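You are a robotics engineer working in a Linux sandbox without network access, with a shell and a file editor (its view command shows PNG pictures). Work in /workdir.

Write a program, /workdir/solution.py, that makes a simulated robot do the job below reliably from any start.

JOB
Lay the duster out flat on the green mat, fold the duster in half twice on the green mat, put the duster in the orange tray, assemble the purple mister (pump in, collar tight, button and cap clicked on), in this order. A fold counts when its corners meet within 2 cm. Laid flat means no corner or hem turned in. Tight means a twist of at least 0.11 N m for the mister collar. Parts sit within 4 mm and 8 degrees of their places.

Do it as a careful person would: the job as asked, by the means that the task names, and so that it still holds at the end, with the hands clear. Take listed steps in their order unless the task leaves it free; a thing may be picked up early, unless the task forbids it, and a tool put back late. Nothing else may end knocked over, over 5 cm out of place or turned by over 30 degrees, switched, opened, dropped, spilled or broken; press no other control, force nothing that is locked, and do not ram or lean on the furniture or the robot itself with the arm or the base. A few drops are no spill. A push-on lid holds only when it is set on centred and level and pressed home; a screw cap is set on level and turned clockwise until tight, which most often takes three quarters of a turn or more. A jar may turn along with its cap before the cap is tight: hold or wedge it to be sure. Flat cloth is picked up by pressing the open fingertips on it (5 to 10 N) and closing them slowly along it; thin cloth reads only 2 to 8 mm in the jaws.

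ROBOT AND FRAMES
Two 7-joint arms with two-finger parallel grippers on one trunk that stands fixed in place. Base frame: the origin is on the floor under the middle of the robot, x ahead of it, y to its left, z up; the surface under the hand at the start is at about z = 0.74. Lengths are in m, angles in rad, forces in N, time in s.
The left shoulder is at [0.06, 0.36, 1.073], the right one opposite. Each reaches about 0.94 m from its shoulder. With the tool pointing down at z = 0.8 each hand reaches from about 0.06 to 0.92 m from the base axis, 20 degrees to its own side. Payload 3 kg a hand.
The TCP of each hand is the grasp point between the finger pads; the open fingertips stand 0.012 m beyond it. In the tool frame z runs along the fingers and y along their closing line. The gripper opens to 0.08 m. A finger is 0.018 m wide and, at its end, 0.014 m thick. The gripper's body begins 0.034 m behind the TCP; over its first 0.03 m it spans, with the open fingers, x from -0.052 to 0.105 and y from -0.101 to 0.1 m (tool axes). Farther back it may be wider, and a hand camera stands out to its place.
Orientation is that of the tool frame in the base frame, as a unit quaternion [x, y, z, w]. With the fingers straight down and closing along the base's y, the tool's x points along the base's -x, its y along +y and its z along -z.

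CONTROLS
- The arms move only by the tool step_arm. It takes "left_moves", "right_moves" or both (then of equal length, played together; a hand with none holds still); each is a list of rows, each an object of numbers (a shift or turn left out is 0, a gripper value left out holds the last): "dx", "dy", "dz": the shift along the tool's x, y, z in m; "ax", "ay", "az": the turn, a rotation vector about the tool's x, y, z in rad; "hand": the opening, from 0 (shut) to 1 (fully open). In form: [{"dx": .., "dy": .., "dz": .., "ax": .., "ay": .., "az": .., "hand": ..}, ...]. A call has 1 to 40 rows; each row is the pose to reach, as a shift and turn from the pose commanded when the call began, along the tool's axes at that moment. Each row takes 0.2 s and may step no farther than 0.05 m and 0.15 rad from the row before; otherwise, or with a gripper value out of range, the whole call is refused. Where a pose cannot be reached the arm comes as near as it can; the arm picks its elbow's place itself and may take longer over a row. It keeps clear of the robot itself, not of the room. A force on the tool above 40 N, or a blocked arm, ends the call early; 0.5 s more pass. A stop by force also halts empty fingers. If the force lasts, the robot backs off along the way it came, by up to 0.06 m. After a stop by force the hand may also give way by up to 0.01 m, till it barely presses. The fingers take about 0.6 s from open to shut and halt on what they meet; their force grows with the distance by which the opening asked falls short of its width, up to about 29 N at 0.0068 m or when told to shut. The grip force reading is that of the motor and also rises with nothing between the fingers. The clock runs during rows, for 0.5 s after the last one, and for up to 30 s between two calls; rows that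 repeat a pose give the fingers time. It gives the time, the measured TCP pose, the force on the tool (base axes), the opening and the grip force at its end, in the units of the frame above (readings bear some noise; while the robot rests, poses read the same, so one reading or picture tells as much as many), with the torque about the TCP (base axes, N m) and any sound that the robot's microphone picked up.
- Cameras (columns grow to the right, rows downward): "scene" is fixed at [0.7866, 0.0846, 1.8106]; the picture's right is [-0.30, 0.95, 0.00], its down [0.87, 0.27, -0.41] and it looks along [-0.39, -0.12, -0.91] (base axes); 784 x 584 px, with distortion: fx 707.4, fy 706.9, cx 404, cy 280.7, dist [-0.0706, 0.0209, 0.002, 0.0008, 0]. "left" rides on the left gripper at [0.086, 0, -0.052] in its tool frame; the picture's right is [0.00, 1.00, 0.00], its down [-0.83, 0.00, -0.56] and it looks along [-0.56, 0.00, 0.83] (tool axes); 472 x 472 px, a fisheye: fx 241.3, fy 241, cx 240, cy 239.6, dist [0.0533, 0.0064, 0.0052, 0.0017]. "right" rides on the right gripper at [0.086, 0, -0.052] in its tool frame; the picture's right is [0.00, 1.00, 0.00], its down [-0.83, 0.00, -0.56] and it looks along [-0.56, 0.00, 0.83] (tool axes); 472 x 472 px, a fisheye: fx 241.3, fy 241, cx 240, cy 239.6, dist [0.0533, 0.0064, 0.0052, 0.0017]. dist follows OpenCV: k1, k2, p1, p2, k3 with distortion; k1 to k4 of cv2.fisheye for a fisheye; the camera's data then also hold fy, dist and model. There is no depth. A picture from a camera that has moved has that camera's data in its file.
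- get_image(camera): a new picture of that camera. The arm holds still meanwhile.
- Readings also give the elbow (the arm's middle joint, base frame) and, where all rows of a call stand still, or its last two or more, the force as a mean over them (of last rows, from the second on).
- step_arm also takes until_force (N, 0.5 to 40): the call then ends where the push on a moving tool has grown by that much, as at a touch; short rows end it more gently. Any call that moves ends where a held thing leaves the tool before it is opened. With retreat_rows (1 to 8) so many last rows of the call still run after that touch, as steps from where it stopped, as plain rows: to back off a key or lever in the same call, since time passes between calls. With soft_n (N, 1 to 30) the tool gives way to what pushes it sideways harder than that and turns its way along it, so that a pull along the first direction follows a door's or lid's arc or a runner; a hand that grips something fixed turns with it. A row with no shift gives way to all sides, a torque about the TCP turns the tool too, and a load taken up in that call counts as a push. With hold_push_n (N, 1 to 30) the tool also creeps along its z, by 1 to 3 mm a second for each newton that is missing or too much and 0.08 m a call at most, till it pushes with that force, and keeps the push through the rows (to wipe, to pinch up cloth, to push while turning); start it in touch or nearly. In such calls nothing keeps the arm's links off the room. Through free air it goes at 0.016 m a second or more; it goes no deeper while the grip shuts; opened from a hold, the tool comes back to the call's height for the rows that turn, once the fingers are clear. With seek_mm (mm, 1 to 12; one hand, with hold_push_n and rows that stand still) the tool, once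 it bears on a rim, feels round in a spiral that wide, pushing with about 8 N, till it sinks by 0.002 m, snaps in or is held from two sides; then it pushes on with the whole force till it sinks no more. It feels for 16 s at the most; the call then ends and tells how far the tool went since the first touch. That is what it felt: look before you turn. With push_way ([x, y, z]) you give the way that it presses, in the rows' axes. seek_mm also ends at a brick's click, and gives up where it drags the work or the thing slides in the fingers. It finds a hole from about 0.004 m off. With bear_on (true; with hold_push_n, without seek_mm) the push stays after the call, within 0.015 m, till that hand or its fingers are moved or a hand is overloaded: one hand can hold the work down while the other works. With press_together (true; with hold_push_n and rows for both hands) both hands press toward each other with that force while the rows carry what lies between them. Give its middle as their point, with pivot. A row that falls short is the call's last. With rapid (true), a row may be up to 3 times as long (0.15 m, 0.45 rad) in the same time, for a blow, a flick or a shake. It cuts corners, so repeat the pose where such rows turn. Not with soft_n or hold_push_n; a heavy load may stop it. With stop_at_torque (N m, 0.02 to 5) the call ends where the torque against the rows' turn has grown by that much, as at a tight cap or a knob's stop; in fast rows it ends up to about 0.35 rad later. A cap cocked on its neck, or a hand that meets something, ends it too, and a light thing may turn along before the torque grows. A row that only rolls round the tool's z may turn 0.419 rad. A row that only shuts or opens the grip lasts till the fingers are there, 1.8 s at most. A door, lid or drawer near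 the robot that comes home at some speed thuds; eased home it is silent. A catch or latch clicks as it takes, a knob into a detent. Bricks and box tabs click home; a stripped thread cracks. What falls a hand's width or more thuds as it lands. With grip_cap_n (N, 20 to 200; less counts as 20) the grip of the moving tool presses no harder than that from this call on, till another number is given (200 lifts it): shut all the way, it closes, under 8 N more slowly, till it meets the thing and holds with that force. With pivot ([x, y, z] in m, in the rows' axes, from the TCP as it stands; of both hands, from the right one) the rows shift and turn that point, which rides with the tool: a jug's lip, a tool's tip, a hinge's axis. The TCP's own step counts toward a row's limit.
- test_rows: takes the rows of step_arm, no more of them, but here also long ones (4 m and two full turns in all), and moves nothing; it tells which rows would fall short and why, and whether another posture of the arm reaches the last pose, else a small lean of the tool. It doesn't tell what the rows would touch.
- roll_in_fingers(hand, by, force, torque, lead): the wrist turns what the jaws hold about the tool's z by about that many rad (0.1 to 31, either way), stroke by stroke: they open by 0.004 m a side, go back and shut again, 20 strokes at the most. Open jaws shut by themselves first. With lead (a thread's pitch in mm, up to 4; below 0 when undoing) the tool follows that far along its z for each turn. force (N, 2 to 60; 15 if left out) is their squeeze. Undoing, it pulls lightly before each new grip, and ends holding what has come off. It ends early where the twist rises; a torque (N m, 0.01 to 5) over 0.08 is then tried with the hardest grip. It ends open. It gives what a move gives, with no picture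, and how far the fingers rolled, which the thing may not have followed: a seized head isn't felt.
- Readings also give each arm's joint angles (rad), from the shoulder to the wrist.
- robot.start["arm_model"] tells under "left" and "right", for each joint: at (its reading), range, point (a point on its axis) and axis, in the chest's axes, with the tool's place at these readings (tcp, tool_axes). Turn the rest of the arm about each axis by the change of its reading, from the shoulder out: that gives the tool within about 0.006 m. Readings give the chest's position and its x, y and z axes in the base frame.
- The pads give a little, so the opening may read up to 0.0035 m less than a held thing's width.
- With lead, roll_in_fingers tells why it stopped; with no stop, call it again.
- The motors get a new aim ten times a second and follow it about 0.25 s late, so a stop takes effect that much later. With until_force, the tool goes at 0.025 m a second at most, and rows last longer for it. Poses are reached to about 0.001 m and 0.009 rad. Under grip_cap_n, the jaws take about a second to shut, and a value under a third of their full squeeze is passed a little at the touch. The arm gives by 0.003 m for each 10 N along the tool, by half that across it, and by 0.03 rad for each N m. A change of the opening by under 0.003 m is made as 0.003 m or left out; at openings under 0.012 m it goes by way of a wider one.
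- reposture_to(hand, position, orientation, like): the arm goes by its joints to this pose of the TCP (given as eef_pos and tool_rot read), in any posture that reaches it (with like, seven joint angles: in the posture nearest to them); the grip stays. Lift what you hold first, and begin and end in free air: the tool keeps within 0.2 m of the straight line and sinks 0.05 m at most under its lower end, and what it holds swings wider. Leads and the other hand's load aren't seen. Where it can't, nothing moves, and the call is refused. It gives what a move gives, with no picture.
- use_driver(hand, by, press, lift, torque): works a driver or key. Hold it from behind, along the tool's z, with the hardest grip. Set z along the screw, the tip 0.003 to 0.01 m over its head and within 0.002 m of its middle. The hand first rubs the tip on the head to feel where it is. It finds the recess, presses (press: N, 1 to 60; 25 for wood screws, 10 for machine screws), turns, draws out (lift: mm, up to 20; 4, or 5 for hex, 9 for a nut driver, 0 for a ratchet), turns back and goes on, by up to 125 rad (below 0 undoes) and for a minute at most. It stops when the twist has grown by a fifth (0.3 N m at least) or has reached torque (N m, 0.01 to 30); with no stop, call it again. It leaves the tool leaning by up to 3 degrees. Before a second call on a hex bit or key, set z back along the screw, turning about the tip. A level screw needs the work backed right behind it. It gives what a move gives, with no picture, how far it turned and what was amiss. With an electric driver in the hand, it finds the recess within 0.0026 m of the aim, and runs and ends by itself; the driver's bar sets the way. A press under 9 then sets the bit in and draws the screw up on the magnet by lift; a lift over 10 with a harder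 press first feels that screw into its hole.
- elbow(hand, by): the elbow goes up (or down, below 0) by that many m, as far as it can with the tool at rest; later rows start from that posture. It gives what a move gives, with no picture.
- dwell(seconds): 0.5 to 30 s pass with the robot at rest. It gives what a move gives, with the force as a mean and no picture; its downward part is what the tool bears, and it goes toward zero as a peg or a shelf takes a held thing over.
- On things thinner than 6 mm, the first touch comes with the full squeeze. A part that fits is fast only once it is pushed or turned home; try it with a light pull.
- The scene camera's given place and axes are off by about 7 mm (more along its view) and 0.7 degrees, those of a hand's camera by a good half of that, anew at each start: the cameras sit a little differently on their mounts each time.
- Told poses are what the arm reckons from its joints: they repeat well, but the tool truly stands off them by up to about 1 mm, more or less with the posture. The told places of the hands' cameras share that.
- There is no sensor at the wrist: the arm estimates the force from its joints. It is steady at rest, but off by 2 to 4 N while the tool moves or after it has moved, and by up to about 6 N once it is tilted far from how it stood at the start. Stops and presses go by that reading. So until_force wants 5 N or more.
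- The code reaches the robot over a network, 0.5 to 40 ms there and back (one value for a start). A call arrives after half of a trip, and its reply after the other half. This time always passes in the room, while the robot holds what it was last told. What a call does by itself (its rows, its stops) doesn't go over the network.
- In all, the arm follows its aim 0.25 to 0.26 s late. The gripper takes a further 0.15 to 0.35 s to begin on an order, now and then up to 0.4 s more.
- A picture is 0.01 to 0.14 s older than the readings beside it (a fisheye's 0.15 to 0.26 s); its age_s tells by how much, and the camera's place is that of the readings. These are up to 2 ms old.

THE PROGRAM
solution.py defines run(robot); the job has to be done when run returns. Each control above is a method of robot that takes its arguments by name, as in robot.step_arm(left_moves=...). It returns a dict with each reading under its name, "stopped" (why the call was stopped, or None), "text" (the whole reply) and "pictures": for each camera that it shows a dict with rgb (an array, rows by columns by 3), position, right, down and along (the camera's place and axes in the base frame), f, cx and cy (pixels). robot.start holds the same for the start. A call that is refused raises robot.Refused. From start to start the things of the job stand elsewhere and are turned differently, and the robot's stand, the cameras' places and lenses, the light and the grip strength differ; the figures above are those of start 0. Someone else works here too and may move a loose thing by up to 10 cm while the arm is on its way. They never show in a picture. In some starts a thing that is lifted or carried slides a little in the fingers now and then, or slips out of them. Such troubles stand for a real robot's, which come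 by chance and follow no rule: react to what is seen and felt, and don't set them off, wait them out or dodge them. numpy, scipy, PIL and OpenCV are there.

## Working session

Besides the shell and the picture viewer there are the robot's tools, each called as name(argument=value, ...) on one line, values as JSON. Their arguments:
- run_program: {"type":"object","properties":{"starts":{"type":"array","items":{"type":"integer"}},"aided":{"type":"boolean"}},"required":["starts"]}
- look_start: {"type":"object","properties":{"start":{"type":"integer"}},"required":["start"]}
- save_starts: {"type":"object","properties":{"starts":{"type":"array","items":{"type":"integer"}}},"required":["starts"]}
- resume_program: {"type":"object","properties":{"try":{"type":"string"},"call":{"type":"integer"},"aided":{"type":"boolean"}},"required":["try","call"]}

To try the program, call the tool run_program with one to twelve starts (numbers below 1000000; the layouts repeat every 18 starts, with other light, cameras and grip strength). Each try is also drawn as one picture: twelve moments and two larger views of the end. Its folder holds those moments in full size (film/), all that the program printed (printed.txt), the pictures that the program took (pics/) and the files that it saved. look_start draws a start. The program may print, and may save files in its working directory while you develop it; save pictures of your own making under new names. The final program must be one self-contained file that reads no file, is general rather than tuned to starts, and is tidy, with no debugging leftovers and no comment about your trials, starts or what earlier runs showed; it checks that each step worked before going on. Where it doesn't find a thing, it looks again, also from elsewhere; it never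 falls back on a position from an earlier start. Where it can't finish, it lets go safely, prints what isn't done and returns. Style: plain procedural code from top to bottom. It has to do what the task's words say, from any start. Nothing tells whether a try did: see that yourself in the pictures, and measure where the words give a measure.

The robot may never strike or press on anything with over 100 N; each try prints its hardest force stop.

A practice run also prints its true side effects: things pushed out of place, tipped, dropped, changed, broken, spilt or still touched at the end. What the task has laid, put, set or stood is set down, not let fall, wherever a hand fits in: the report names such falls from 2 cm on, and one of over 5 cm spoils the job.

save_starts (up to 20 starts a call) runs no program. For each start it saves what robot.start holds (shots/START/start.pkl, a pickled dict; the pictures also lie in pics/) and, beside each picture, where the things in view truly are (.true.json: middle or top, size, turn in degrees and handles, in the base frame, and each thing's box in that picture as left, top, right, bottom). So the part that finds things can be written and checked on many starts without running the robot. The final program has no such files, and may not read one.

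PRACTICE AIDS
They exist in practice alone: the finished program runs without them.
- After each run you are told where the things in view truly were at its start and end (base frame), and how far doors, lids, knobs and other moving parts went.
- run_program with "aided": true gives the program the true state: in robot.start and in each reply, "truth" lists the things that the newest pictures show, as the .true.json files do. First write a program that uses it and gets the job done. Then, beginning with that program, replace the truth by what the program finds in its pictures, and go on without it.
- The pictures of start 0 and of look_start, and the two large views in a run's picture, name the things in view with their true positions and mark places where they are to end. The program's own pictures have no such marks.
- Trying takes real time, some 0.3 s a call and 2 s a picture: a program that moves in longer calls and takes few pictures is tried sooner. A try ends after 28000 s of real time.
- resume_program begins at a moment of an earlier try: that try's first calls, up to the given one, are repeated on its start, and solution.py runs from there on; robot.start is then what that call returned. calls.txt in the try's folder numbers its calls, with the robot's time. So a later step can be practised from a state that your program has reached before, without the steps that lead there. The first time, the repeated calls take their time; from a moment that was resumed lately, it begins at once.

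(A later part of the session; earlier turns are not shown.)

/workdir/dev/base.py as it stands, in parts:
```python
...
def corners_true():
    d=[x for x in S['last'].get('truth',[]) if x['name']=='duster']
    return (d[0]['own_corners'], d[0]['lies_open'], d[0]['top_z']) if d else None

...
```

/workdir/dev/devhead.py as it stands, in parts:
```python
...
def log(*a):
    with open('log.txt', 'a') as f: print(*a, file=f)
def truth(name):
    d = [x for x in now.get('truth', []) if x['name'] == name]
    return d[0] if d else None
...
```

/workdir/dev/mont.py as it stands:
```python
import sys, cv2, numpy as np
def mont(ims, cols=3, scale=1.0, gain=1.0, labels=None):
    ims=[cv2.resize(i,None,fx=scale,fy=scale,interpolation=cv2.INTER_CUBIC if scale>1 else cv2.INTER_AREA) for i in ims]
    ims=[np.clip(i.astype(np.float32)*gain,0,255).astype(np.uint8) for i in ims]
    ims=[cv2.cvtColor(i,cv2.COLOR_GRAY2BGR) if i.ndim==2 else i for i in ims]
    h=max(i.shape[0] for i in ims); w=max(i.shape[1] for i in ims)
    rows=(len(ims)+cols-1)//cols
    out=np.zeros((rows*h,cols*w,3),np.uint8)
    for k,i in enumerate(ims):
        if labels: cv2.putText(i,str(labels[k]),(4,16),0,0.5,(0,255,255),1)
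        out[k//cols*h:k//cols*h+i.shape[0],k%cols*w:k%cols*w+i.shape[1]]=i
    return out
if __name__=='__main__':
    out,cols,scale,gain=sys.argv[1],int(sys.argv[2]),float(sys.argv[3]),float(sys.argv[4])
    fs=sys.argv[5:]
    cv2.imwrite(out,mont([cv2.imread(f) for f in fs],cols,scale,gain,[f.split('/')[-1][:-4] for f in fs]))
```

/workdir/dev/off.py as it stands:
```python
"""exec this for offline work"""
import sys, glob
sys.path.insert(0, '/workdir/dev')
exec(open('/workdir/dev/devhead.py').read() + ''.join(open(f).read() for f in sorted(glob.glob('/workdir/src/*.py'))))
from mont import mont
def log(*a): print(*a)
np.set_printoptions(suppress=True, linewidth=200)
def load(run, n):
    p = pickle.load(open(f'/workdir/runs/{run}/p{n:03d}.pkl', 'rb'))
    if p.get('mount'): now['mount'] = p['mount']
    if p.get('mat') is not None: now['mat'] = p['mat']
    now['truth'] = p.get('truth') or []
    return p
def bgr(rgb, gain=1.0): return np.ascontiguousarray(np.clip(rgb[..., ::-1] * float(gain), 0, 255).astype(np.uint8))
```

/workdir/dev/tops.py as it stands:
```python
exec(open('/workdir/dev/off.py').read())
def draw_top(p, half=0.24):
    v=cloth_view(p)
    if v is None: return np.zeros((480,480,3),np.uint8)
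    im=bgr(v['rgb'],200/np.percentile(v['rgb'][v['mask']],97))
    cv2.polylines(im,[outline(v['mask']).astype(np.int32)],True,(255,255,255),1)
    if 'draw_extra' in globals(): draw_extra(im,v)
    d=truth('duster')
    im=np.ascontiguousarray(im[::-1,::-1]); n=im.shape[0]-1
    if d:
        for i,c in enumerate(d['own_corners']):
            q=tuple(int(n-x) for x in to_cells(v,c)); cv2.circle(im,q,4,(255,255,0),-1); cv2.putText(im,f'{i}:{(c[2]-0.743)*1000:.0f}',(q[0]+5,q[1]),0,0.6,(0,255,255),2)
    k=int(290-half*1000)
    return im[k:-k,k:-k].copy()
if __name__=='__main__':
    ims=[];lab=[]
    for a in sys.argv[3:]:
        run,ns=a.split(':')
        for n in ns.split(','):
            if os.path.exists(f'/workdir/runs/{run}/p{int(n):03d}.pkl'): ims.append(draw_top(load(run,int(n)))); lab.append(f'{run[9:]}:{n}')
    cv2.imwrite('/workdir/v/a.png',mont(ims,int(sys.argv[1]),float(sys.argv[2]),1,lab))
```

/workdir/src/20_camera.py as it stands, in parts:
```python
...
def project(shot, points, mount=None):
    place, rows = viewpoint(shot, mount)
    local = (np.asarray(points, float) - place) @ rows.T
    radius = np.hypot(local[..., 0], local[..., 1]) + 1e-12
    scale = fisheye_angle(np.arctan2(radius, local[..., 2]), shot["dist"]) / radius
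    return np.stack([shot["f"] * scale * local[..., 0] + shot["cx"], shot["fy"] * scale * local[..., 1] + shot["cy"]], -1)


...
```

run_program(starts=[0,4,6,13,15,17], aided=true)

```text
start 0: the program ran to its end; ended at 81 s after 53 calls; force stops 0; side effects: none; picture: runs/010_start0/film.png
truly, at the start (base frame, m): duster middle [0.553, 0.104, 0.759], its own corners [[0.503, 0.028, 0.744], [0.453, 0.104, 0.749], [0.626, 0.138, 0.744], [0.663, 0.053, 0.745]], 32% lying open; green mat top [0.525, 0.068, 0.743], turned 90.0 degrees; duster tray top [0.64, -0.265, 0.744], turned -94.0 degrees; mister pump middle [0.459, -0.335, 0.817], turned -90.0 degrees; mister collar middle [0.368, -0.254, 0.76], turned -96.0 degrees; spray button middle [0.353, -0.185, 0.756], turned -23.0 degrees; mister cap middle [0.404, -0.337, 0.762], turned -43.0 degrees; mister bottle middle [0.44, -0.188, 0.81], turned -90.0 degrees; turmeric pot middle [0.375, -0.425, 0.767], turned 90.0 degrees; salt pot middle [0.455, -0.425, 0.767], turned 90.0 degrees; mister board middle [0.425, -0.25, 0.786], turned -90.0 degrees; coriander pot middle [0.535, -0.425, 0.767], turned 90.0 degrees; cardamom pot middle [0.375, -0.507, 0.767], turned 90.0 degrees; pepper pot middle [0.455, -0.507, 0.767], turned 90.0 degrees; chilli pot middle [0.535, -0.507, 0.767], turned 90.0 degrees; cumin pot middle [0.615, -0.425, 0.767], turned 90.0 degrees
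truly, at the end (base frame, m): duster middle [0.516, -0.02, 0.752], its own corners [[0.722, -0.059, 0.745], [0.485, -0.077, 0.747], [0.438, 0.039, 0.744], [0.529, -0.076, 0.745]], 30% lying open; green mat top [0.525, 0.068, 0.743], turned 90.0 degrees; duster tray top [0.64, -0.265, 0.744], turned -94.0 degrees; mister pump middle [0.459, -0.335, 0.817], turned -90.0 degrees; mister collar middle [0.368, -0.254, 0.76], turned -96.0 degrees; spray button middle [0.353, -0.185, 0.756], turned -23.0 degrees; mister cap middle [0.404, -0.337, 0.762], turned -43.0 degrees; turmeric pot middle [0.375, -0.425, 0.767], turned 90.0 degrees; mister bottle middle [0.44, -0.188, 0.81], turned -90.0 degrees; salt pot middle [0.455, -0.425, 0.767], turned 90.0 degrees; mister board middle [0.425, -0.25, 0.786], turned -90.0 degrees; coriander pot middle [0.535, -0.425, 0.767], turned 90.0 degrees; cardamom pot middle [0.375, -0.507, 0.767], turned 90.0 degrees; pepper pot middle [0.455, -0.507, 0.767], turned 90.0 degrees; chilli pot middle [0.535, -0.507, 0.767], turned 90.0 degrees; cumin pot middle [0.615, -0.425, 0.767], turned 90.0 degrees
truly, parts that move: brown carton back bottom flap turns from 90 (shut) to 0 (open) degrees: 0 at the start, 0 to 0 on the way, 0 at the end; brown carton right bottom flap turns from 90 (shut) to 0 (open) degrees: -0 at the start, -0 to -0 on the way, -0 at the end; brown carton back wall turns from 90 (shut) to 0 (open) degrees: 178 at the start, 178 to 178 on the way, 178 at the end; brown carton right wall turns from 90 (shut) to 0 (open) degrees: 2 at the start, 2 to 2 on the way, 2 at the end; brown carton back top flap turns from 90 (shut) to 0 (open) degrees: 0 at the start, 0 to 0 on the way, 0 at the end; brown carton right top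 flap turns from 90 (shut) to 0 (open) degrees: -0 at the start, -0 to -0 on the way, -0 at the end; brown carton front bottom flap turns from 90 (shut) to 0 (open) degrees: 0 at the start, 0 to 0 on the way, 0 at the end

start 4: the program ran to its end; ended at 85 s after 53 calls; force stops 0; side effects: none; picture: runs/010_start4/film.png
truly, at the start (base frame, m): duster middle [0.556, 0.173, 0.759], its own corners [[0.519, 0.115, 0.744], [0.468, 0.176, 0.766], [0.619, 0.248, 0.744], [0.623, 0.082, 0.744]], 27% lying open; green mat top [0.525, 0.168, 0.743], turned 90.0 degrees; duster tray top [0.637, -0.164, 0.744], turned -96.0 degrees; mister pump middle [0.459, -0.235, 0.817], turned -90.0 degrees; mister collar middle [0.393, -0.263, 0.758], turned -137.0 degrees; spray button middle [0.385, -0.188, 0.756], turned -134.0 degrees; mister cap middle [0.359, -0.114, 0.762], turned -37.0 degrees; coriander pot middle [0.535, -0.325, 0.767], turned 90.0 degrees; cumin pot middle [0.615, -0.325, 0.767], turned 90.0 degrees; spice spoon middle [0.686, -0.33, 0.779], turned -90.0 degrees; salt pot middle [0.455, -0.325, 0.767], turned 90.0 degrees; chilli pot middle [0.535, -0.407, 0.767], turned 90.0 degrees; spice spoon middle [0.686, -0.4, 0.779], turned -90.0 degrees; pepper pot middle [0.455, -0.407, 0.767], turned 90.0 degrees; turmeric pot middle [0.375, -0.325, 0.767], turned 90.0 degrees; spoon rest middle [0.685, -0.365, 0.753], turned -90.0 degrees
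truly, at the end (base frame, m): duster middle [0.525, 0.065, 0.753], its own corners [[0.696, 0.01, 0.744], [0.413, 0.041, 0.773], [0.487, 0.057, 0.744], [0.49, -0.005, 0.744]], 34% lying open; green mat top [0.525, 0.168, 0.743], turned 90.0 degrees; duster tray top [0.637, -0.164, 0.744], turned -96.0 degrees; mister pump middle [0.459, -0.235, 0.817], turned -90.0 degrees; mister collar middle [0.393, -0.263, 0.758], turned -137.0 degrees; spray button middle [0.385, -0.188, 0.756], turned -134.0 degrees; mister cap middle [0.359, -0.114, 0.762], turned -37.0 degrees; turmeric pot middle [0.375, -0.325, 0.767], turned 90.0 degrees; mister bottle middle [0.44, -0.088, 0.81], turned -90.0 degrees; salt pot middle [0.455, -0.325, 0.767], turned 90.0 degrees; mister board middle [0.425, -0.15, 0.786], turned -90.0 degrees; coriander pot middle [0.535, -0.325, 0.767], turned 90.0 degrees; cardamom pot middle [0.375, -0.407, 0.767], turned 90.0 degrees; pepper pot middle [0.455, -0.407, 0.767], turned 90.0 degrees; chilli pot middle [0.535, -0.407, 0.767], turned 90.0 degrees; cumin pot middle [0.615, -0.325, 0.767], turned 90.0 degrees
truly, parts that move: brown carton back bottom flap turns from 90 (shut) to 0 (open) degrees: 0 at the start, 0 to 0 on the way, 0 at the end; brown carton right bottom flap turns from 90 (shut) to 0 (open) degrees: -0 at the start, -0 to -0 on the way, -0 at the end; brown carton back wall turns from 90 (shut) to 0 (open) degrees: 178 at the start, 178 to 178 on the way, 178 at the end; brown carton right wall turns from 90 (shut) to 0 (open) degrees: 2 at the start, 2 to 2 on the way, 2 at the end; brown carton back top flap turns from 90 (shut) to 0 (open) degrees: 0 at the start, 0 to 0 on the way, 0 at the end; brown carton right top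 flap turns from 90 (shut) to 0 (open) degrees: -0 at the start, -0 to -0 on the way, -0 at the end; brown carton front bottom flap turns from 90 (shut) to 0 (open) degrees: 0 at the start, 0 to 0 on the way, 0 at the end

start 6: the program ran to its end; ended at 80 s after 53 calls; force stops 0; side effects: none; picture: runs/010_start6/film.png
truly, at the start (base frame, m): duster middle [0.496, 0.126, 0.764], its own corners [[0.473, 0.079, 0.744], [0.434, 0.136, 0.754], [0.575, 0.151, 0.744], [0.564, 0.084, 0.745]], 19% lying open; green mat top [0.475, 0.068, 0.743], turned 90.0 degrees; duster tray top [0.623, -0.262, 0.744], turned -93.0 degrees; mister pump middle [0.409, -0.335, 0.817], turned -90.0 degrees; mister collar middle [0.35, -0.326, 0.76], turned -174.0 degrees; spray button middle [0.4, -0.274, 0.756], turned 136.0 degrees; mister cap middle [0.334, -0.216, 0.762], turned 87.0 degrees; coriander pot middle [0.485, -0.425, 0.767], turned 90.0 degrees; cumin pot middle [0.565, -0.425, 0.767], turned 90.0 degrees; salt pot middle [0.405, -0.425, 0.767], turned 90.0 degrees; spice spoon middle [0.636, -0.43, 0.779], turned -90.0 degrees; chilli pot middle [0.485, -0.507, 0.767], turned 90.0 degrees; pepper pot middle [0.405, -0.507, 0.767], turned 90.0 degrees; spice spoon middle [0.636, -0.5, 0.779], turned -90.0 degrees; turmeric pot middle [0.325, -0.425, 0.767], turned 90.0 degrees; mister bottle middle [0.39, -0.188, 0.81], turned -90.0 degrees
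truly, at the end (base frame, m): duster middle [0.476, -0.03, 0.753], its own corners [[0.639, -0.082, 0.744], [0.433, -0.039, 0.757], [0.452, -0.07, 0.744], [0.36, 0.004, 0.754]], 37% lying open; green mat top [0.475, 0.068, 0.743], turned 90.0 degrees; duster tray top [0.623, -0.262, 0.744], turned -93.0 degrees; mister pump middle [0.409, -0.335, 0.817], turned -90.0 degrees; mister collar middle [0.35, -0.326, 0.76], turned -174.0 degrees; spray button middle [0.4, -0.274, 0.756], turned 136.0 degrees; mister cap middle [0.334, -0.216, 0.762], turned 87.0 degrees; salt pot middle [0.405, -0.425, 0.767], turned 90.0 degrees; mister bottle middle [0.39, -0.188, 0.81], turned -90.0 degrees; turmeric pot middle [0.325, -0.425, 0.767], turned 90.0 degrees; coriander pot middle [0.485, -0.425, 0.767], turned 90.0 degrees; mister board middle [0.375, -0.25, 0.786], turned -90.0 degrees; pepper pot middle [0.405, -0.507, 0.767], turned 90.0 degrees; cardamom pot middle [0.325, -0.507, 0.767], turned 90.0 degrees; chilli pot middle [0.485, -0.507, 0.767], turned 90.0 degrees; cumin pot middle [0.565, -0.425, 0.767], turned 90.0 degrees
truly, parts that move: brown carton back wall turns from 90 (shut) to 0 (open) degrees: 178 at the start, 178 to 178 on the way, 178 at the end; brown carton back bottom flap turns from 90 (shut) to 0 (open) degrees: 0 at the start, 0 to 0 on the way, 0 at the end; brown carton right wall turns from 90 (shut) to 0 (open) degrees: 2 at the start, 2 to 2 on the way, 2 at the end; brown carton right bottom flap turns from 90 (shut) to 0 (open) degrees: -0 at the start, -0 to -0 on the way, -0 at the end; brown carton back top flap turns from 90 (shut) to 0 (open) degrees: 0 at the start, 0 to 0 on the way, 0 at the end; brown carton right top flap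 turns from 90 (shut) to 0 (open) degrees: -0 at the start, -0 to -0 on the way, -0 at the end

start 13: the program ran to its end; ended at 87 s after 53 calls; force stops 0; side effects: none; picture: runs/010_start13/film.png
truly, at the start (base frame, m): duster middle [0.596, 0.2, 0.763], its own corners [[0.551, 0.163, 0.744], [0.524, 0.226, 0.766], [0.673, 0.2, 0.744], [0.639, 0.179, 0.745]], 19% lying open; green mat top [0.575, 0.218, 0.743], turned 90.0 degrees; duster tray top [0.701, -0.115, 0.744], turned -99.0 degrees; mister pump middle [0.509, -0.185, 0.817], turned -90.0 degrees; mister collar middle [0.384, -0.057, 0.752], turned -127.0 degrees; spray button middle [0.562, -0.187, 0.748], turned 91.0 degrees; mister cap middle [0.363, -0.181, 0.754], turned 67.0 degrees; spice spoon middle [0.736, -0.28, 0.779], turned -90.0 degrees; cumin pot middle [0.665, -0.275, 0.767], turned 90.0 degrees; coriander pot middle [0.585, -0.275, 0.767], turned 90.0 degrees; spice spoon middle [0.736, -0.35, 0.779], turned -90.0 degrees; chilli pot middle [0.585, -0.357, 0.767], turned 90.0 degrees; orange tray middle [0.701, -0.115, 0.757], turned -99.0 degrees; spoon rest middle [0.735, -0.315, 0.753], turned -90.0 degrees; salt pot middle [0.505, -0.275, 0.767], turned 90.0 degrees; pepper pot middle [0.505, -0.357, 0.767], turned 90.0 degrees
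truly, at the end (base frame, m): duster middle [0.59, 0.131, 0.752], its own corners [[0.747, 0.082, 0.744], [0.517, 0.081, 0.748], [0.476, 0.197, 0.754], [0.558, 0.042, 0.744]], 29% lying open; green mat top [0.575, 0.218, 0.743], turned 90.0 degrees; duster tray top [0.701, -0.115, 0.744], turned -99.0 degrees; mister pump middle [0.509, -0.185, 0.817], turned -90.0 degrees; mister collar middle [0.384, -0.057, 0.752], turned -127.0 degrees; spray button middle [0.562, -0.187, 0.748], turned 91.0 degrees; mister cap middle [0.363, -0.181, 0.754], turned 67.0 degrees; turmeric pot middle [0.425, -0.275, 0.767], turned 90.0 degrees; mister bottle middle [0.49, -0.038, 0.81], turned -90.0 degrees; salt pot middle [0.505, -0.275, 0.767], turned 90.0 degrees; cardamom pot middle [0.425, -0.357, 0.767], turned 90.0 degrees; mister board middle [0.475, -0.1, 0.786], turned -90.0 degrees; pepper pot middle [0.505, -0.357, 0.767], turned 90.0 degrees; coriander pot middle [0.585, -0.275, 0.767], turned 90.0 degrees; chilli pot middle [0.585, -0.357, 0.767], turned 90.0 degrees; blue tape gun middle [0.568, 0.484, 0.769], turned 0.0 degrees
truly, parts that move: brown carton back bottom flap turns from 90 (shut) to 0 (open) degrees: 0 at the start, 0 to 0 on the way, 0 at the end; brown carton right bottom flap turns from 90 (shut) to 0 (open) degrees: -0 at the start, -0 to -0 on the way, -0 at the end; brown carton back wall turns from 90 (shut) to 0 (open) degrees: 178 at the start, 178 to 178 on the way, 178 at the end; brown carton right wall turns from 90 (shut) to 0 (open) degrees: 2 at the start, 2 to 2 on the way, 2 at the end; brown carton front bottom flap turns from 90 (shut) to 0 (open) degrees: 0 at the start, 0 to 0 on the way, 0 at the end; brown carton back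 top flap turns from 90 (shut) to 0 (open) degrees: 0 at the start, 0 to 0 on the way, 0 at the end; brown carton left bottom flap turns from 90 (shut) to 0 (open) degrees: 0 at the start, 0 to 0 on the way, 0 at the end

start 15: the program ran to its end; ended at 84 s after 53 calls; force stops 0; side effects: none; picture: runs/010_start15/film.png
truly, at the start (base frame, m): duster middle [0.579, -0.021, 0.759], its own corners [[0.546, -0.074, 0.744], [0.495, -0.019, 0.761], [0.651, 0.032, 0.744], [0.644, -0.108, 0.744]], 25% lying open; green mat top [0.575, 0.018, 0.743], turned 90.0 degrees; duster tray top [0.685, -0.3, 0.744], turned -90.0 degrees; mister pump middle [0.509, -0.385, 0.817], turned -90.0 degrees; mister collar middle [0.417, -0.22, 0.76], turned 165.0 degrees; spray button middle [0.57, -0.351, 0.748], turned 91.0 degrees; mister cap middle [0.388, -0.427, 0.755], turned -100.0 degrees; turmeric pot middle [0.425, -0.475, 0.767], turned 90.0 degrees; blue tape gun middle [0.569, 0.283, 0.769], turned 0.0 degrees; salt pot middle [0.505, -0.475, 0.767], turned 90.0 degrees; cardamom pot middle [0.425, -0.557, 0.767], turned 90.0 degrees; pepper pot middle [0.505, -0.557, 0.767], turned 90.0 degrees; mister bottle middle [0.49, -0.238, 0.81], turned -90.0 degrees; coriander pot middle [0.585, -0.475, 0.767], turned 90.0 degrees; mister board middle [0.475, -0.3, 0.786], turned -90.0 degrees; chilli pot middle [0.585, -0.557, 0.767], turned 90.0 degrees
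truly, at the end (base frame, m): duster middle [0.592, -0.062, 0.751], its own corners [[0.735, -0.133, 0.744], [0.534, -0.162, 0.747], [0.535, -0.005, 0.744], [0.606, -0.132, 0.744]], 39% lying open; green mat top [0.575, 0.018, 0.743], turned 90.0 degrees; duster tray top [0.685, -0.3, 0.744], turned -90.0 degrees; mister pump middle [0.509, -0.385, 0.817], turned -90.0 degrees; mister collar middle [0.417, -0.22, 0.76], turned 165.0 degrees; spray button middle [0.57, -0.351, 0.748], turned 91.0 degrees; mister cap middle [0.388, -0.427, 0.755], turned -100.0 degrees; turmeric pot middle [0.425, -0.475, 0.767], turned 90.0 degrees; mister bottle middle [0.49, -0.238, 0.81], turned -90.0 degrees; salt pot middle [0.505, -0.475, 0.767], turned 90.0 degrees; cardamom pot middle [0.425, -0.557, 0.767], turned 90.0 degrees; mister board middle [0.475, -0.3, 0.786], turned -90.0 degrees; pepper pot middle [0.505, -0.557, 0.767], turned 90.0 degrees; coriander pot middle [0.585, -0.475, 0.767], turned 90.0 degrees; chilli pot middle [0.585, -0.557, 0.767], turned 90.0 degrees; blue tape gun middle [0.569, 0.283, 0.769], turned 0.0 degrees
truly, parts that move: brown carton back bottom flap turns from 90 (shut) to 0 (open) degrees: 0 at the start, 0 to 0 on the way, 0 at the end; brown carton right bottom flap turns from 90 (shut) to 0 (open) degrees: -0 at the start, -0 to -0 on the way, -0 at the end; brown carton back wall turns from 90 (shut) to 0 (open) degrees: 178 at the start, 178 to 178 on the way, 178 at the end; brown carton right wall turns from 90 (shut) to 0 (open) degrees: 2 at the start, 2 to 2 on the way, 2 at the end; brown carton front bottom flap turns from 90 (shut) to 0 (open) degrees: 0 at the start, 0 to 0 on the way, 0 at the end; brown carton left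 bottom flap turns from 90 (shut) to 0 (open) degrees: 0 at the start, 0 to 0 on the way, 0 at the end; brown carton back top flap turns from 90 (shut) to 0 (open) degrees: 0 at the start, 0 to 0 on the way, 0 at the end

start 17: the program ran to its end; ended at 78 s after 53 calls; force stops 0; side effects: none; picture: runs/010_start17/film.png
truly, at the start (base frame, m): duster middle [0.712, 0.16, 0.763], its own corners [[0.653, 0.123, 0.744], [0.639, 0.204, 0.752], [0.807, 0.166, 0.744], [0.764, 0.104, 0.744]], 25% lying open; green mat top [0.675, 0.168, 0.743], turned 90.0 degrees; duster tray top [0.814, -0.162, 0.744], turned -84.0 degrees; mister pump middle [0.609, -0.235, 0.817], turned -90.0 degrees; mister collar middle [0.52, -0.088, 0.76], turned 137.0 degrees; spray button middle [0.464, -0.234, 0.748], turned 146.0 degrees; mister cap middle [0.551, -0.206, 0.762], turned -91.0 degrees; mister bottle middle [0.59, -0.088, 0.81], turned -90.0 degrees; salt pot middle [0.605, -0.325, 0.767], turned 90.0 degrees; turmeric pot middle [0.525, -0.325, 0.767], turned 90.0 degrees; blue tape gun middle [0.668, 0.434, 0.769], turned 0.0 degrees; coriander pot middle [0.685, -0.325, 0.767], turned 90.0 degrees; mister board middle [0.575, -0.15, 0.786], turned -90.0 degrees; pepper pot middle [0.605, -0.407, 0.767], turned 90.0 degrees; cardamom pot middle [0.525, -0.407, 0.767], turned 90.0 degrees; chilli pot middle [0.685, -0.407, 0.767], turned 90.0 degrees
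truly, at the end (base frame, m): duster middle [0.586, 0.22, 0.762], its own corners [[0.592, 0.211, 0.745], [0.576, 0.254, 0.75], [0.646, 0.349, 0.744], [0.637, 0.159, 0.744]], 26% lying open; green mat top [0.675, 0.168, 0.743], turned 90.0 degrees; duster tray top [0.814, -0.162, 0.744], turned -84.0 degrees; mister pump middle [0.609, -0.235, 0.817], turned -90.0 degrees; mister collar middle [0.52, -0.088, 0.76], turned 137.0 degrees; spray button middle [0.464, -0.234, 0.748], turned 146.0 degrees; mister cap middle [0.551, -0.206, 0.762], turned -91.0 degrees; mister bottle middle [0.59, -0.088, 0.81], turned -90.0 degrees; mister board middle [0.575, -0.15, 0.786], turned -90.0 degrees; blue tape gun middle [0.668, 0.434, 0.769], turned 0.0 degrees
truly, parts that move: brown carton back bottom flap turns from 90 (shut) to 0 (open) degrees: 0 at the start, 0 to 0 on the way, 0 at the end; brown carton right bottom flap turns from 90 (shut) to 0 (open) degrees: -0 at the start, -0 to -0 on the way, -0 at the end; brown carton back wall turns from 90 (shut) to 0 (open) degrees: 178 at the start, 178 to 178 on the way, 178 at the end; brown carton right wall turns from 90 (shut) to 0 (open) degrees: 2 at the start, 2 to 2 on the way, 2 at the end; brown carton front bottom flap turns from 90 (shut) to 0 (open) degrees: 0 at the start, 0 to 0 on the way, 0 at the end; brown carton left bottom flap turns from 90 (shut) to 0 (open) degrees: 0 at the start, 0 to 0 on the way, 0 at the end; brown carton right top flap turns from 90 (shut) to 0 (open) degrees: -0 at the start, -0 to -0 on the way, -0 at the end
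```

```bash
cd /workdir; cat > dev/lg.sh <<'E'
#!/bin/bash
# usage: lg.sh run [pattern]  -> non-call lines of the log, truth shortened
grep -v '^#' runs/$1/log.txt | python3 -c "
import sys,re
for l in sys.stdin:
    l=re.sub(r\"\{'name': 'duster'.*?'own_corners': (\[\[.*?\]\]), 'lies_open': ([0-9.]+).*?\}\",r'\1 \2',l.rstrip())
    l=re.sub(r'(\d\.\d{3})\d+',r'\1',l); l=re.sub(r' +',' ',l).replace('array','')
    print(l[:${3:-330}])
" | grep -E "${2:-.}"
E
chmod +x dev/lg.sh; dev/lg.sh 010_start0; for k in 4 6 13 15 17; do echo == $k; dev/lg.sh 010_start$k 'pinched|TAKEN|SPAN|LAID1|HANG'; done; sed -n 28,60p runs/010_start0/log.txt | grep '^#' | cut -c1-200
```

```text
mat [0.525 0.068 0.001 0.193] mounts [ 0.002 0.000 -0.004 0.002 -0.008 -0.009 ] [ 0.000 -0.003 -0.002 0.001 -0.011 0.005 ] points [140, 190, 103, 179, 149, 158, 119, 200] rms 0.34
P [0.571 0.183] [ 0.571 0.183 0.757 -1.612 0.249 -0.010] [[0.503, 0.028, 0.744], [0.453, 0.104, 0.749], [0.626, 0.138, 0.744], [0.663, 0.053, 0.745]] 0.32
pinched True
HANG [0.475 0.068 1.28 ] lowest [ 0.441 -0.001 0.98 ] grip [0.459 0.004 1.004] [[0.44, -0.004, 0.976], [0.424, 0.029, 1.069], [0.462, 0.091, 1.183], [0.464, 0.081, 1.047]] 0.13
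TAKEN 0.002 0.001 [[0.459, -0.005, 0.975], [0.428, 0.024, 1.068], [0.464, 0.094, 1.183], [0.462, 0.079, 1.047]] 0.12
SPAN 0.281
READY [[0.359, -0.103, 1.031], [0.331, 0.105, 0.829], [0.362, 0.233, 0.932], [0.338, 0.063, 0.828]] 0.15
LAID1 0.002 0.001 [[0.689, -0.103, 0.788], [0.502, 0.104, 0.746], [0.634, 0.243, 0.744], [0.504, 0.063, 0.746]] 0.43
[{'at': ([0.500, 0.064]), 'inward': ([0.962, 0.272]), 'share': 0.326}, {'at': ([ 0.683, -0.110]), 'inward': ([0.702, 0.711]), 'share': 0.315}, {'at': ([ 0.712, -0.114]), 'inward': ([-0.624, 0.781 ]), 'share': 0.265}, {'at': ([0.697, 0.225]), 'inward': ([-0.842, -0.538 ]), 'share': 0.402}, {'at': ([0.631, 0.249]), 'inward': ([ 0.
D [0.526 0.102 ] [ 0.526 0.102 0.757 -0.193 0. 0. ] 0.236
pinched True
READY [[0.371, -0.075, 1.029], [0.342, -0.045, 0.775], [0.438, 0.04, 0.744], [0.326, -0.049, 0.794]] 0.13
LAID2 0.029 0.001 [[0.702, -0.075, 0.776], [0.485, -0.077, 0.747], [0.438, 0.039, 0.744], [0.529, -0.076, 0.745]] 0.28
END 27352 [{'at': ([ 0.410, -0.076]), 'inward': ([0.473, 0.880]), 'share': 0.330}, {'at': ([ 0.528, -0.076]), 'inward': ([-0.118, 0.992]), 'share': 0.376}, {'at': ([ 0.696, -0.065]), 'inward': ([-0.227, 0.973 ]), 'share': 0.338}, {'at': ([ 0.723, -0.050]), 'inward': ([-0.931, 0.364]), 'share': 0.183}, {'at': ([0.587, 0.015]), 'i
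== 4
pinched True
HANG [0.475 0.168 1.28 ] lowest [0.495 0.164 0.956 ] grip [0.479 0.145 0.980] [[0.5, 0.168, 0.942], [0.468, 0.13, 1.058], [0.476, 0.219, 1.235], [0.51, 0.178, 1.026]] 0.12
TAKEN 0.002 0.001 [[0.484, 0.179, 0.942], [0.465, 0.137, 1.058], [0.474, 0.219, 1.236], [0.512, 0.178, 1.027]] 0.11
SPAN 0.299
LAID1 0.002 0.001 [[0.679, -0.016, 0.747], [0.491, 0.214, 0.746], [0.656, 0.361, 0.767], [0.518, 0.127, 0.744]] 0.5
pinched True
== 6
pinched True
HANG [0.425 0.067 1.28 ] lowest [0.411 0.121 0.98 ] grip [0.415 0.105 1.005] [[0.406, 0.123, 0.978], [0.465, 0.082, 1.081], [0.394, 0.055, 1.188], [0.387, 0.108, 1.04]] 0.13
TAKEN 0.002 0.001 [[0.43, 0.138, 0.977], [0.468, 0.075, 1.082], [0.398, 0.058, 1.186], [0.394, 0.116, 1.04]] 0.13
SPAN 0.275
LAID1 0.002 0.001 [[0.617, -0.091, 0.751], [0.557, 0.118, 0.752], [0.562, 0.207, 0.746], [0.454, 0.129, 0.751]] 0.45
pinched True
== 13
pinched True
HANG [0.524 0.217 1.28 ] lowest [0.505 0.232 0.972 ] grip [0.507 0.229 0.996] [[0.504, 0.236, 0.968], [0.483, 0.264, 1.074], [0.563, 0.236, 1.19], [0.592, 0.221, 1.071]] 0.12
TAKEN 0.002 0.002 [[0.51, 0.248, 0.97], [0.484, 0.272, 1.076], [0.565, 0.234, 1.191], [0.584, 0.213, 1.067]] 0.12
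SPAN 0.281
LAID1 0.002 0.002 [[0.741, 0.056, 0.763], [0.591, 0.257, 0.749], [0.672, 0.38, 0.746], [0.578, 0.199, 0.744]] 0.35
pinched True
== 15
pinched True
HANG [0.524 0.018 1.28 ] lowest [0.471 0.026 0.96 ] grip [0.478 0.021 0.984] [[0.474, 0.021, 0.954], [0.507, 0.05, 1.057], [0.539, 0.062, 1.216], [0.575, -0.003, 1.035]] 0.12
TAKEN 0.002 0.002 [[0.48, 0.055, 0.955], [0.51, 0.058, 1.059], [0.54, 0.06, 1.216], [0.568, -0.002, 1.033]] 0.11
SPAN 0.295
LAID1 0.002 0.002 [[0.734, -0.154, 0.748], [0.578, 0.029, 0.748], [0.69, 0.21, 0.753], [0.575, -0.001, 0.744]] 0.37
pinched False
== 17
pinched True
HANG [0.624 0.168 1.28 ] lowest [0.596 0.180 0.98 ] grip [0.586 0.168 1.005] [[0.602, 0.175, 0.967], [0.611, 0.202, 1.079], [0.654, 0.229, 1.193], [0.686, 0.134, 1.029]] 0.13
TAKEN 0.002 0.0 [[0.602, 0.176, 0.967], [0.61, 0.202, 1.079], [0.654, 0.23, 1.193], [0.685, 0.134, 1.029]] 0.13
SPAN 0.273
LAID1 0.002 0.0 [[0.571, 0.248, 0.867], [0.565, 0.266, 0.98], [0.618, 0.286, 1.09], [0.639, 0.205, 0.926]] 0.12
pinched True
#25 t=42.1 (7s)  n7  R [0.3086, -0.0225, 1.0419] [0.5, 0.47, -0.85] F[-3.0, 0.7, 0.5] w0.08 
#26 image right -> p010
#27 t=44.7 (6s)  n10  R [0.5709, -0.0947, 1.0425] [2.11, 0.83, 0.49] F[2.0, -1.4, -0.7] w0.08 
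#28 image right -> p011
#29 t=46.5 (4s)  n6  R [0.4332, -0.115, 1.0419] [1.34, 0.95, -0.21] F[1.9, -1.8, 0.8] w0.08 
#30 image right -> p012
#31 t=47.6 (2s)  n2  R [0.4587, -0.0853, 0.9951] [1.58, 1.4, -0.0] F[2.4, -1.7, 2.3] w0.08 
#32 t=49.1 (4s)  n5  R [0.46, 0.0037, 1.0038] [1.57, 1.4, 0.0] F[1.4, -1.9, 1.0] w0.08 
#33 image right -> p013
#34 t=51.0 (4s)  n1  R [0.4601, 0.0035, 1.0037] [1.57, 1.4, 0.0] F[1.4, -2.0, 1.0] w0.0019 
#35 image right -> p014
#36 t=53.1 (7s)  n7  L [0.4259, 0.2096, 1.0804] [-1.57, 0.0, -0.0] F[0.9, 0.1, 0.2] w0.0022 R [0.4256, -0.0726, 1.0797] [1.57, 0.0, 0.0] F[-1.4, -1.5, -0.5] w0.0019 
#37 t=54.6 (4s)  n5  L [0.3546, 0.2086, 1.0273] [-1.57, 0.0, 0.0] F[2.0, 0.1, -0.2] w0.0022 R [0.3553, -0.0734, 1.0283] [1.57, 0.0, 0.0] F[-0.8, -1.9, -1.1] w0.0019 
#38 t=57.5 (9s)  n11  L [0.6854, 0.2079, 0.7858] [-1.57, 0.0, -0.0] F[0.2, 0.1, -0.4] w0.0022 R [0.6846, -0.0731, 0.7848] [1.57, -0.0, 0.0] F[-0.5, -2.2, -0.1] w0.0019 
#39 t=58.7 (4s)  n1  L [0.6851, 0.2078, 0.7859] [-1.57, -0.0, -0.0] F[0.3, 0.8, -0.5] w0.0402 
#40 t=59.8 (4s)  n3  L [0.6854, 0.2086, 0.886] [-1.57, -0.0, -0.0] F[0.6, -0.5, -0.8] w0.0402 
#41 t=61.2 (4s)  n8  L [0.5855, 0.1297, 1.0152] [-0.79, 0.13, 0.25] F[0.5, -0.2, 0.0] w0.08 | left hand out of reach, approached as far as the arm can: row 4 (row 4: the arm would meet the other arm; 
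#42 image left -> p015
#43 t=62.9 (4s)  n6  L [0.5849, 0.1292, 1.0144] [-0.79, 0.14, 0.25] F[0.1, -0.9, -0.9] w0.0296 | left hand out of reach, approached as far as the arm can: row 2 (row 2: the arm would meet the other ar
#44 t=63.6 (2s)  n9  L [0.5852, 0.1291, 1.0131] [-0.79, 0.14, 0.25] F[0.6, -0.2, -0.6] w0.0296 | left hand out of reach, approached as far as the arm can: row 1 (row 1: the arm would meet the other ar
#45 t=64.4 (2s)  n2 {'hold_push_n': 7} L [0.584, 0.1289, 1.0124] [-0.79, 0.14, 0.25] F[0.6, -0.3, 0.1] w0.0296 | left hand out of reach, approached as far as the arm can: row 1 (row 1: the arm would m
#46 t=67.5 (10s)  n9  L [0.4254, 0.188, 1.079] [-1.57, 0.0, 0.0] F[0.4, -0.9, 0.3] w0.0296 R [0.4244, -0.051, 1.0791] [1.57, -0.0, -0.0] F[-1.4, -1.2, -0.4] w0.0019 
#47 t=69.8 (6s)  n5  L [0.3547, 0.1879, 1.0284] [-1.88, -0.0, -0.0] F[0.6, -0.3, 0.3] w0.0296 R [0.3552, -0.0518, 1.0279] [1.88, 0.0, -0.01] F[-0.9, -2.6, 0.6] w0.0019 
#48 t=73.2 (13s)  n11  L [0.6852, 0.1873, 0.7743] [-1.89, 0.0, -0.0] F[0.3, -0.4, -1.0] w0.0296 R [0.6846, -0.0522, 0.7745] [1.88, 0.0, 0.0] F[-3.2, -1.4, -1.6] w0.0019 
```

View /workdir/runs/010_start0/film.png

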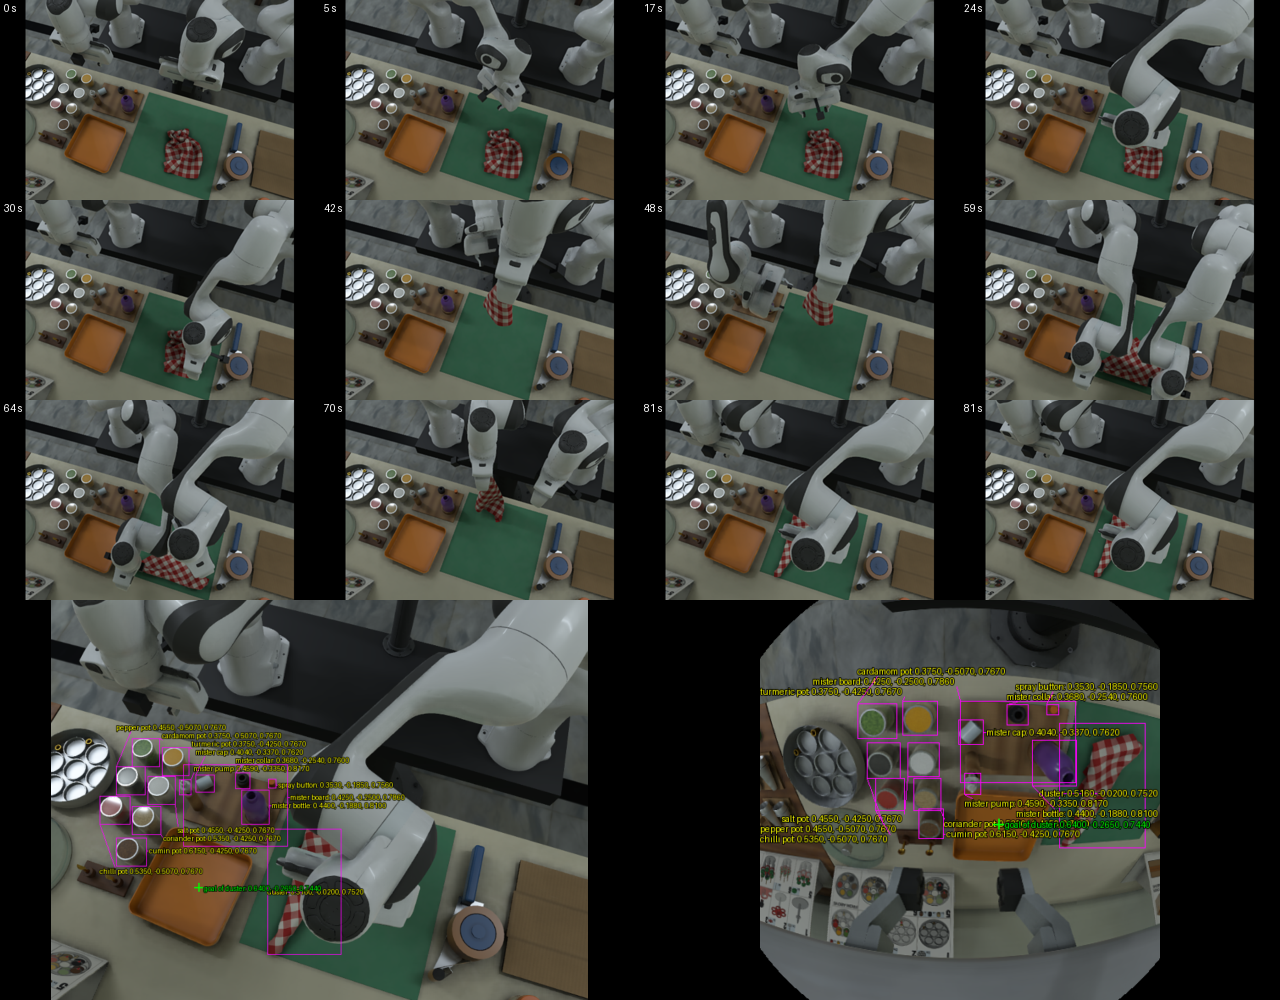

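```bash
cd /workdir && cat > dev/raw.py <<'E'
exec(open('/workdir/dev/off.py').read())
# raw.py cols scale flip run:n,n ...
ims=[];lab=[]
for a in sys.argv[4:]:
    run,ns=a.split(':')
    for n in ns.split(','):
        if not os.path.exists(f'/workdir/runs/{run}/p{int(n):03d}.pkl'): continue
        p=load(run,int(n)); im=bgr(p['rgb'],min(2.0,210/np.percentile(p['rgb'],97)))
        d=truth('duster')
        if d and p['camera']!='scene':
            for i,c in enumerate(d['own_corners']):
                q=project(p,np.array(c)); 
                if np.abs(q).max()<2000: cv2.circle(im,tuple(int(x) for x in q),4,[(255,255,0),(0,255,255),(255,0,0),(0,255,0)][i],-1)
        if sys.argv[3]=='1': im=np.ascontiguousarray(im[::-1,::-1])
        ims.append(im); lab.append(f'{run[9:]}:{n}')
cv2.imwrite('/workdir/v/a.png',mont(ims,int(sys.argv[1]),float(sys.argv[2]),1,lab))
E
python3 dev/raw.py 5 0.55 1 010_start0:10,11,12,13,14 010_start15:10,11,12,13,14 010_start17:10,11,12,13,14 010_start4:10,11,12,13,14; cp v/a.png v/b.png;  python3 dev/tops.py 3 0.7 010_start{0,4,6,13,15}:15
```

```text
(no output)
```

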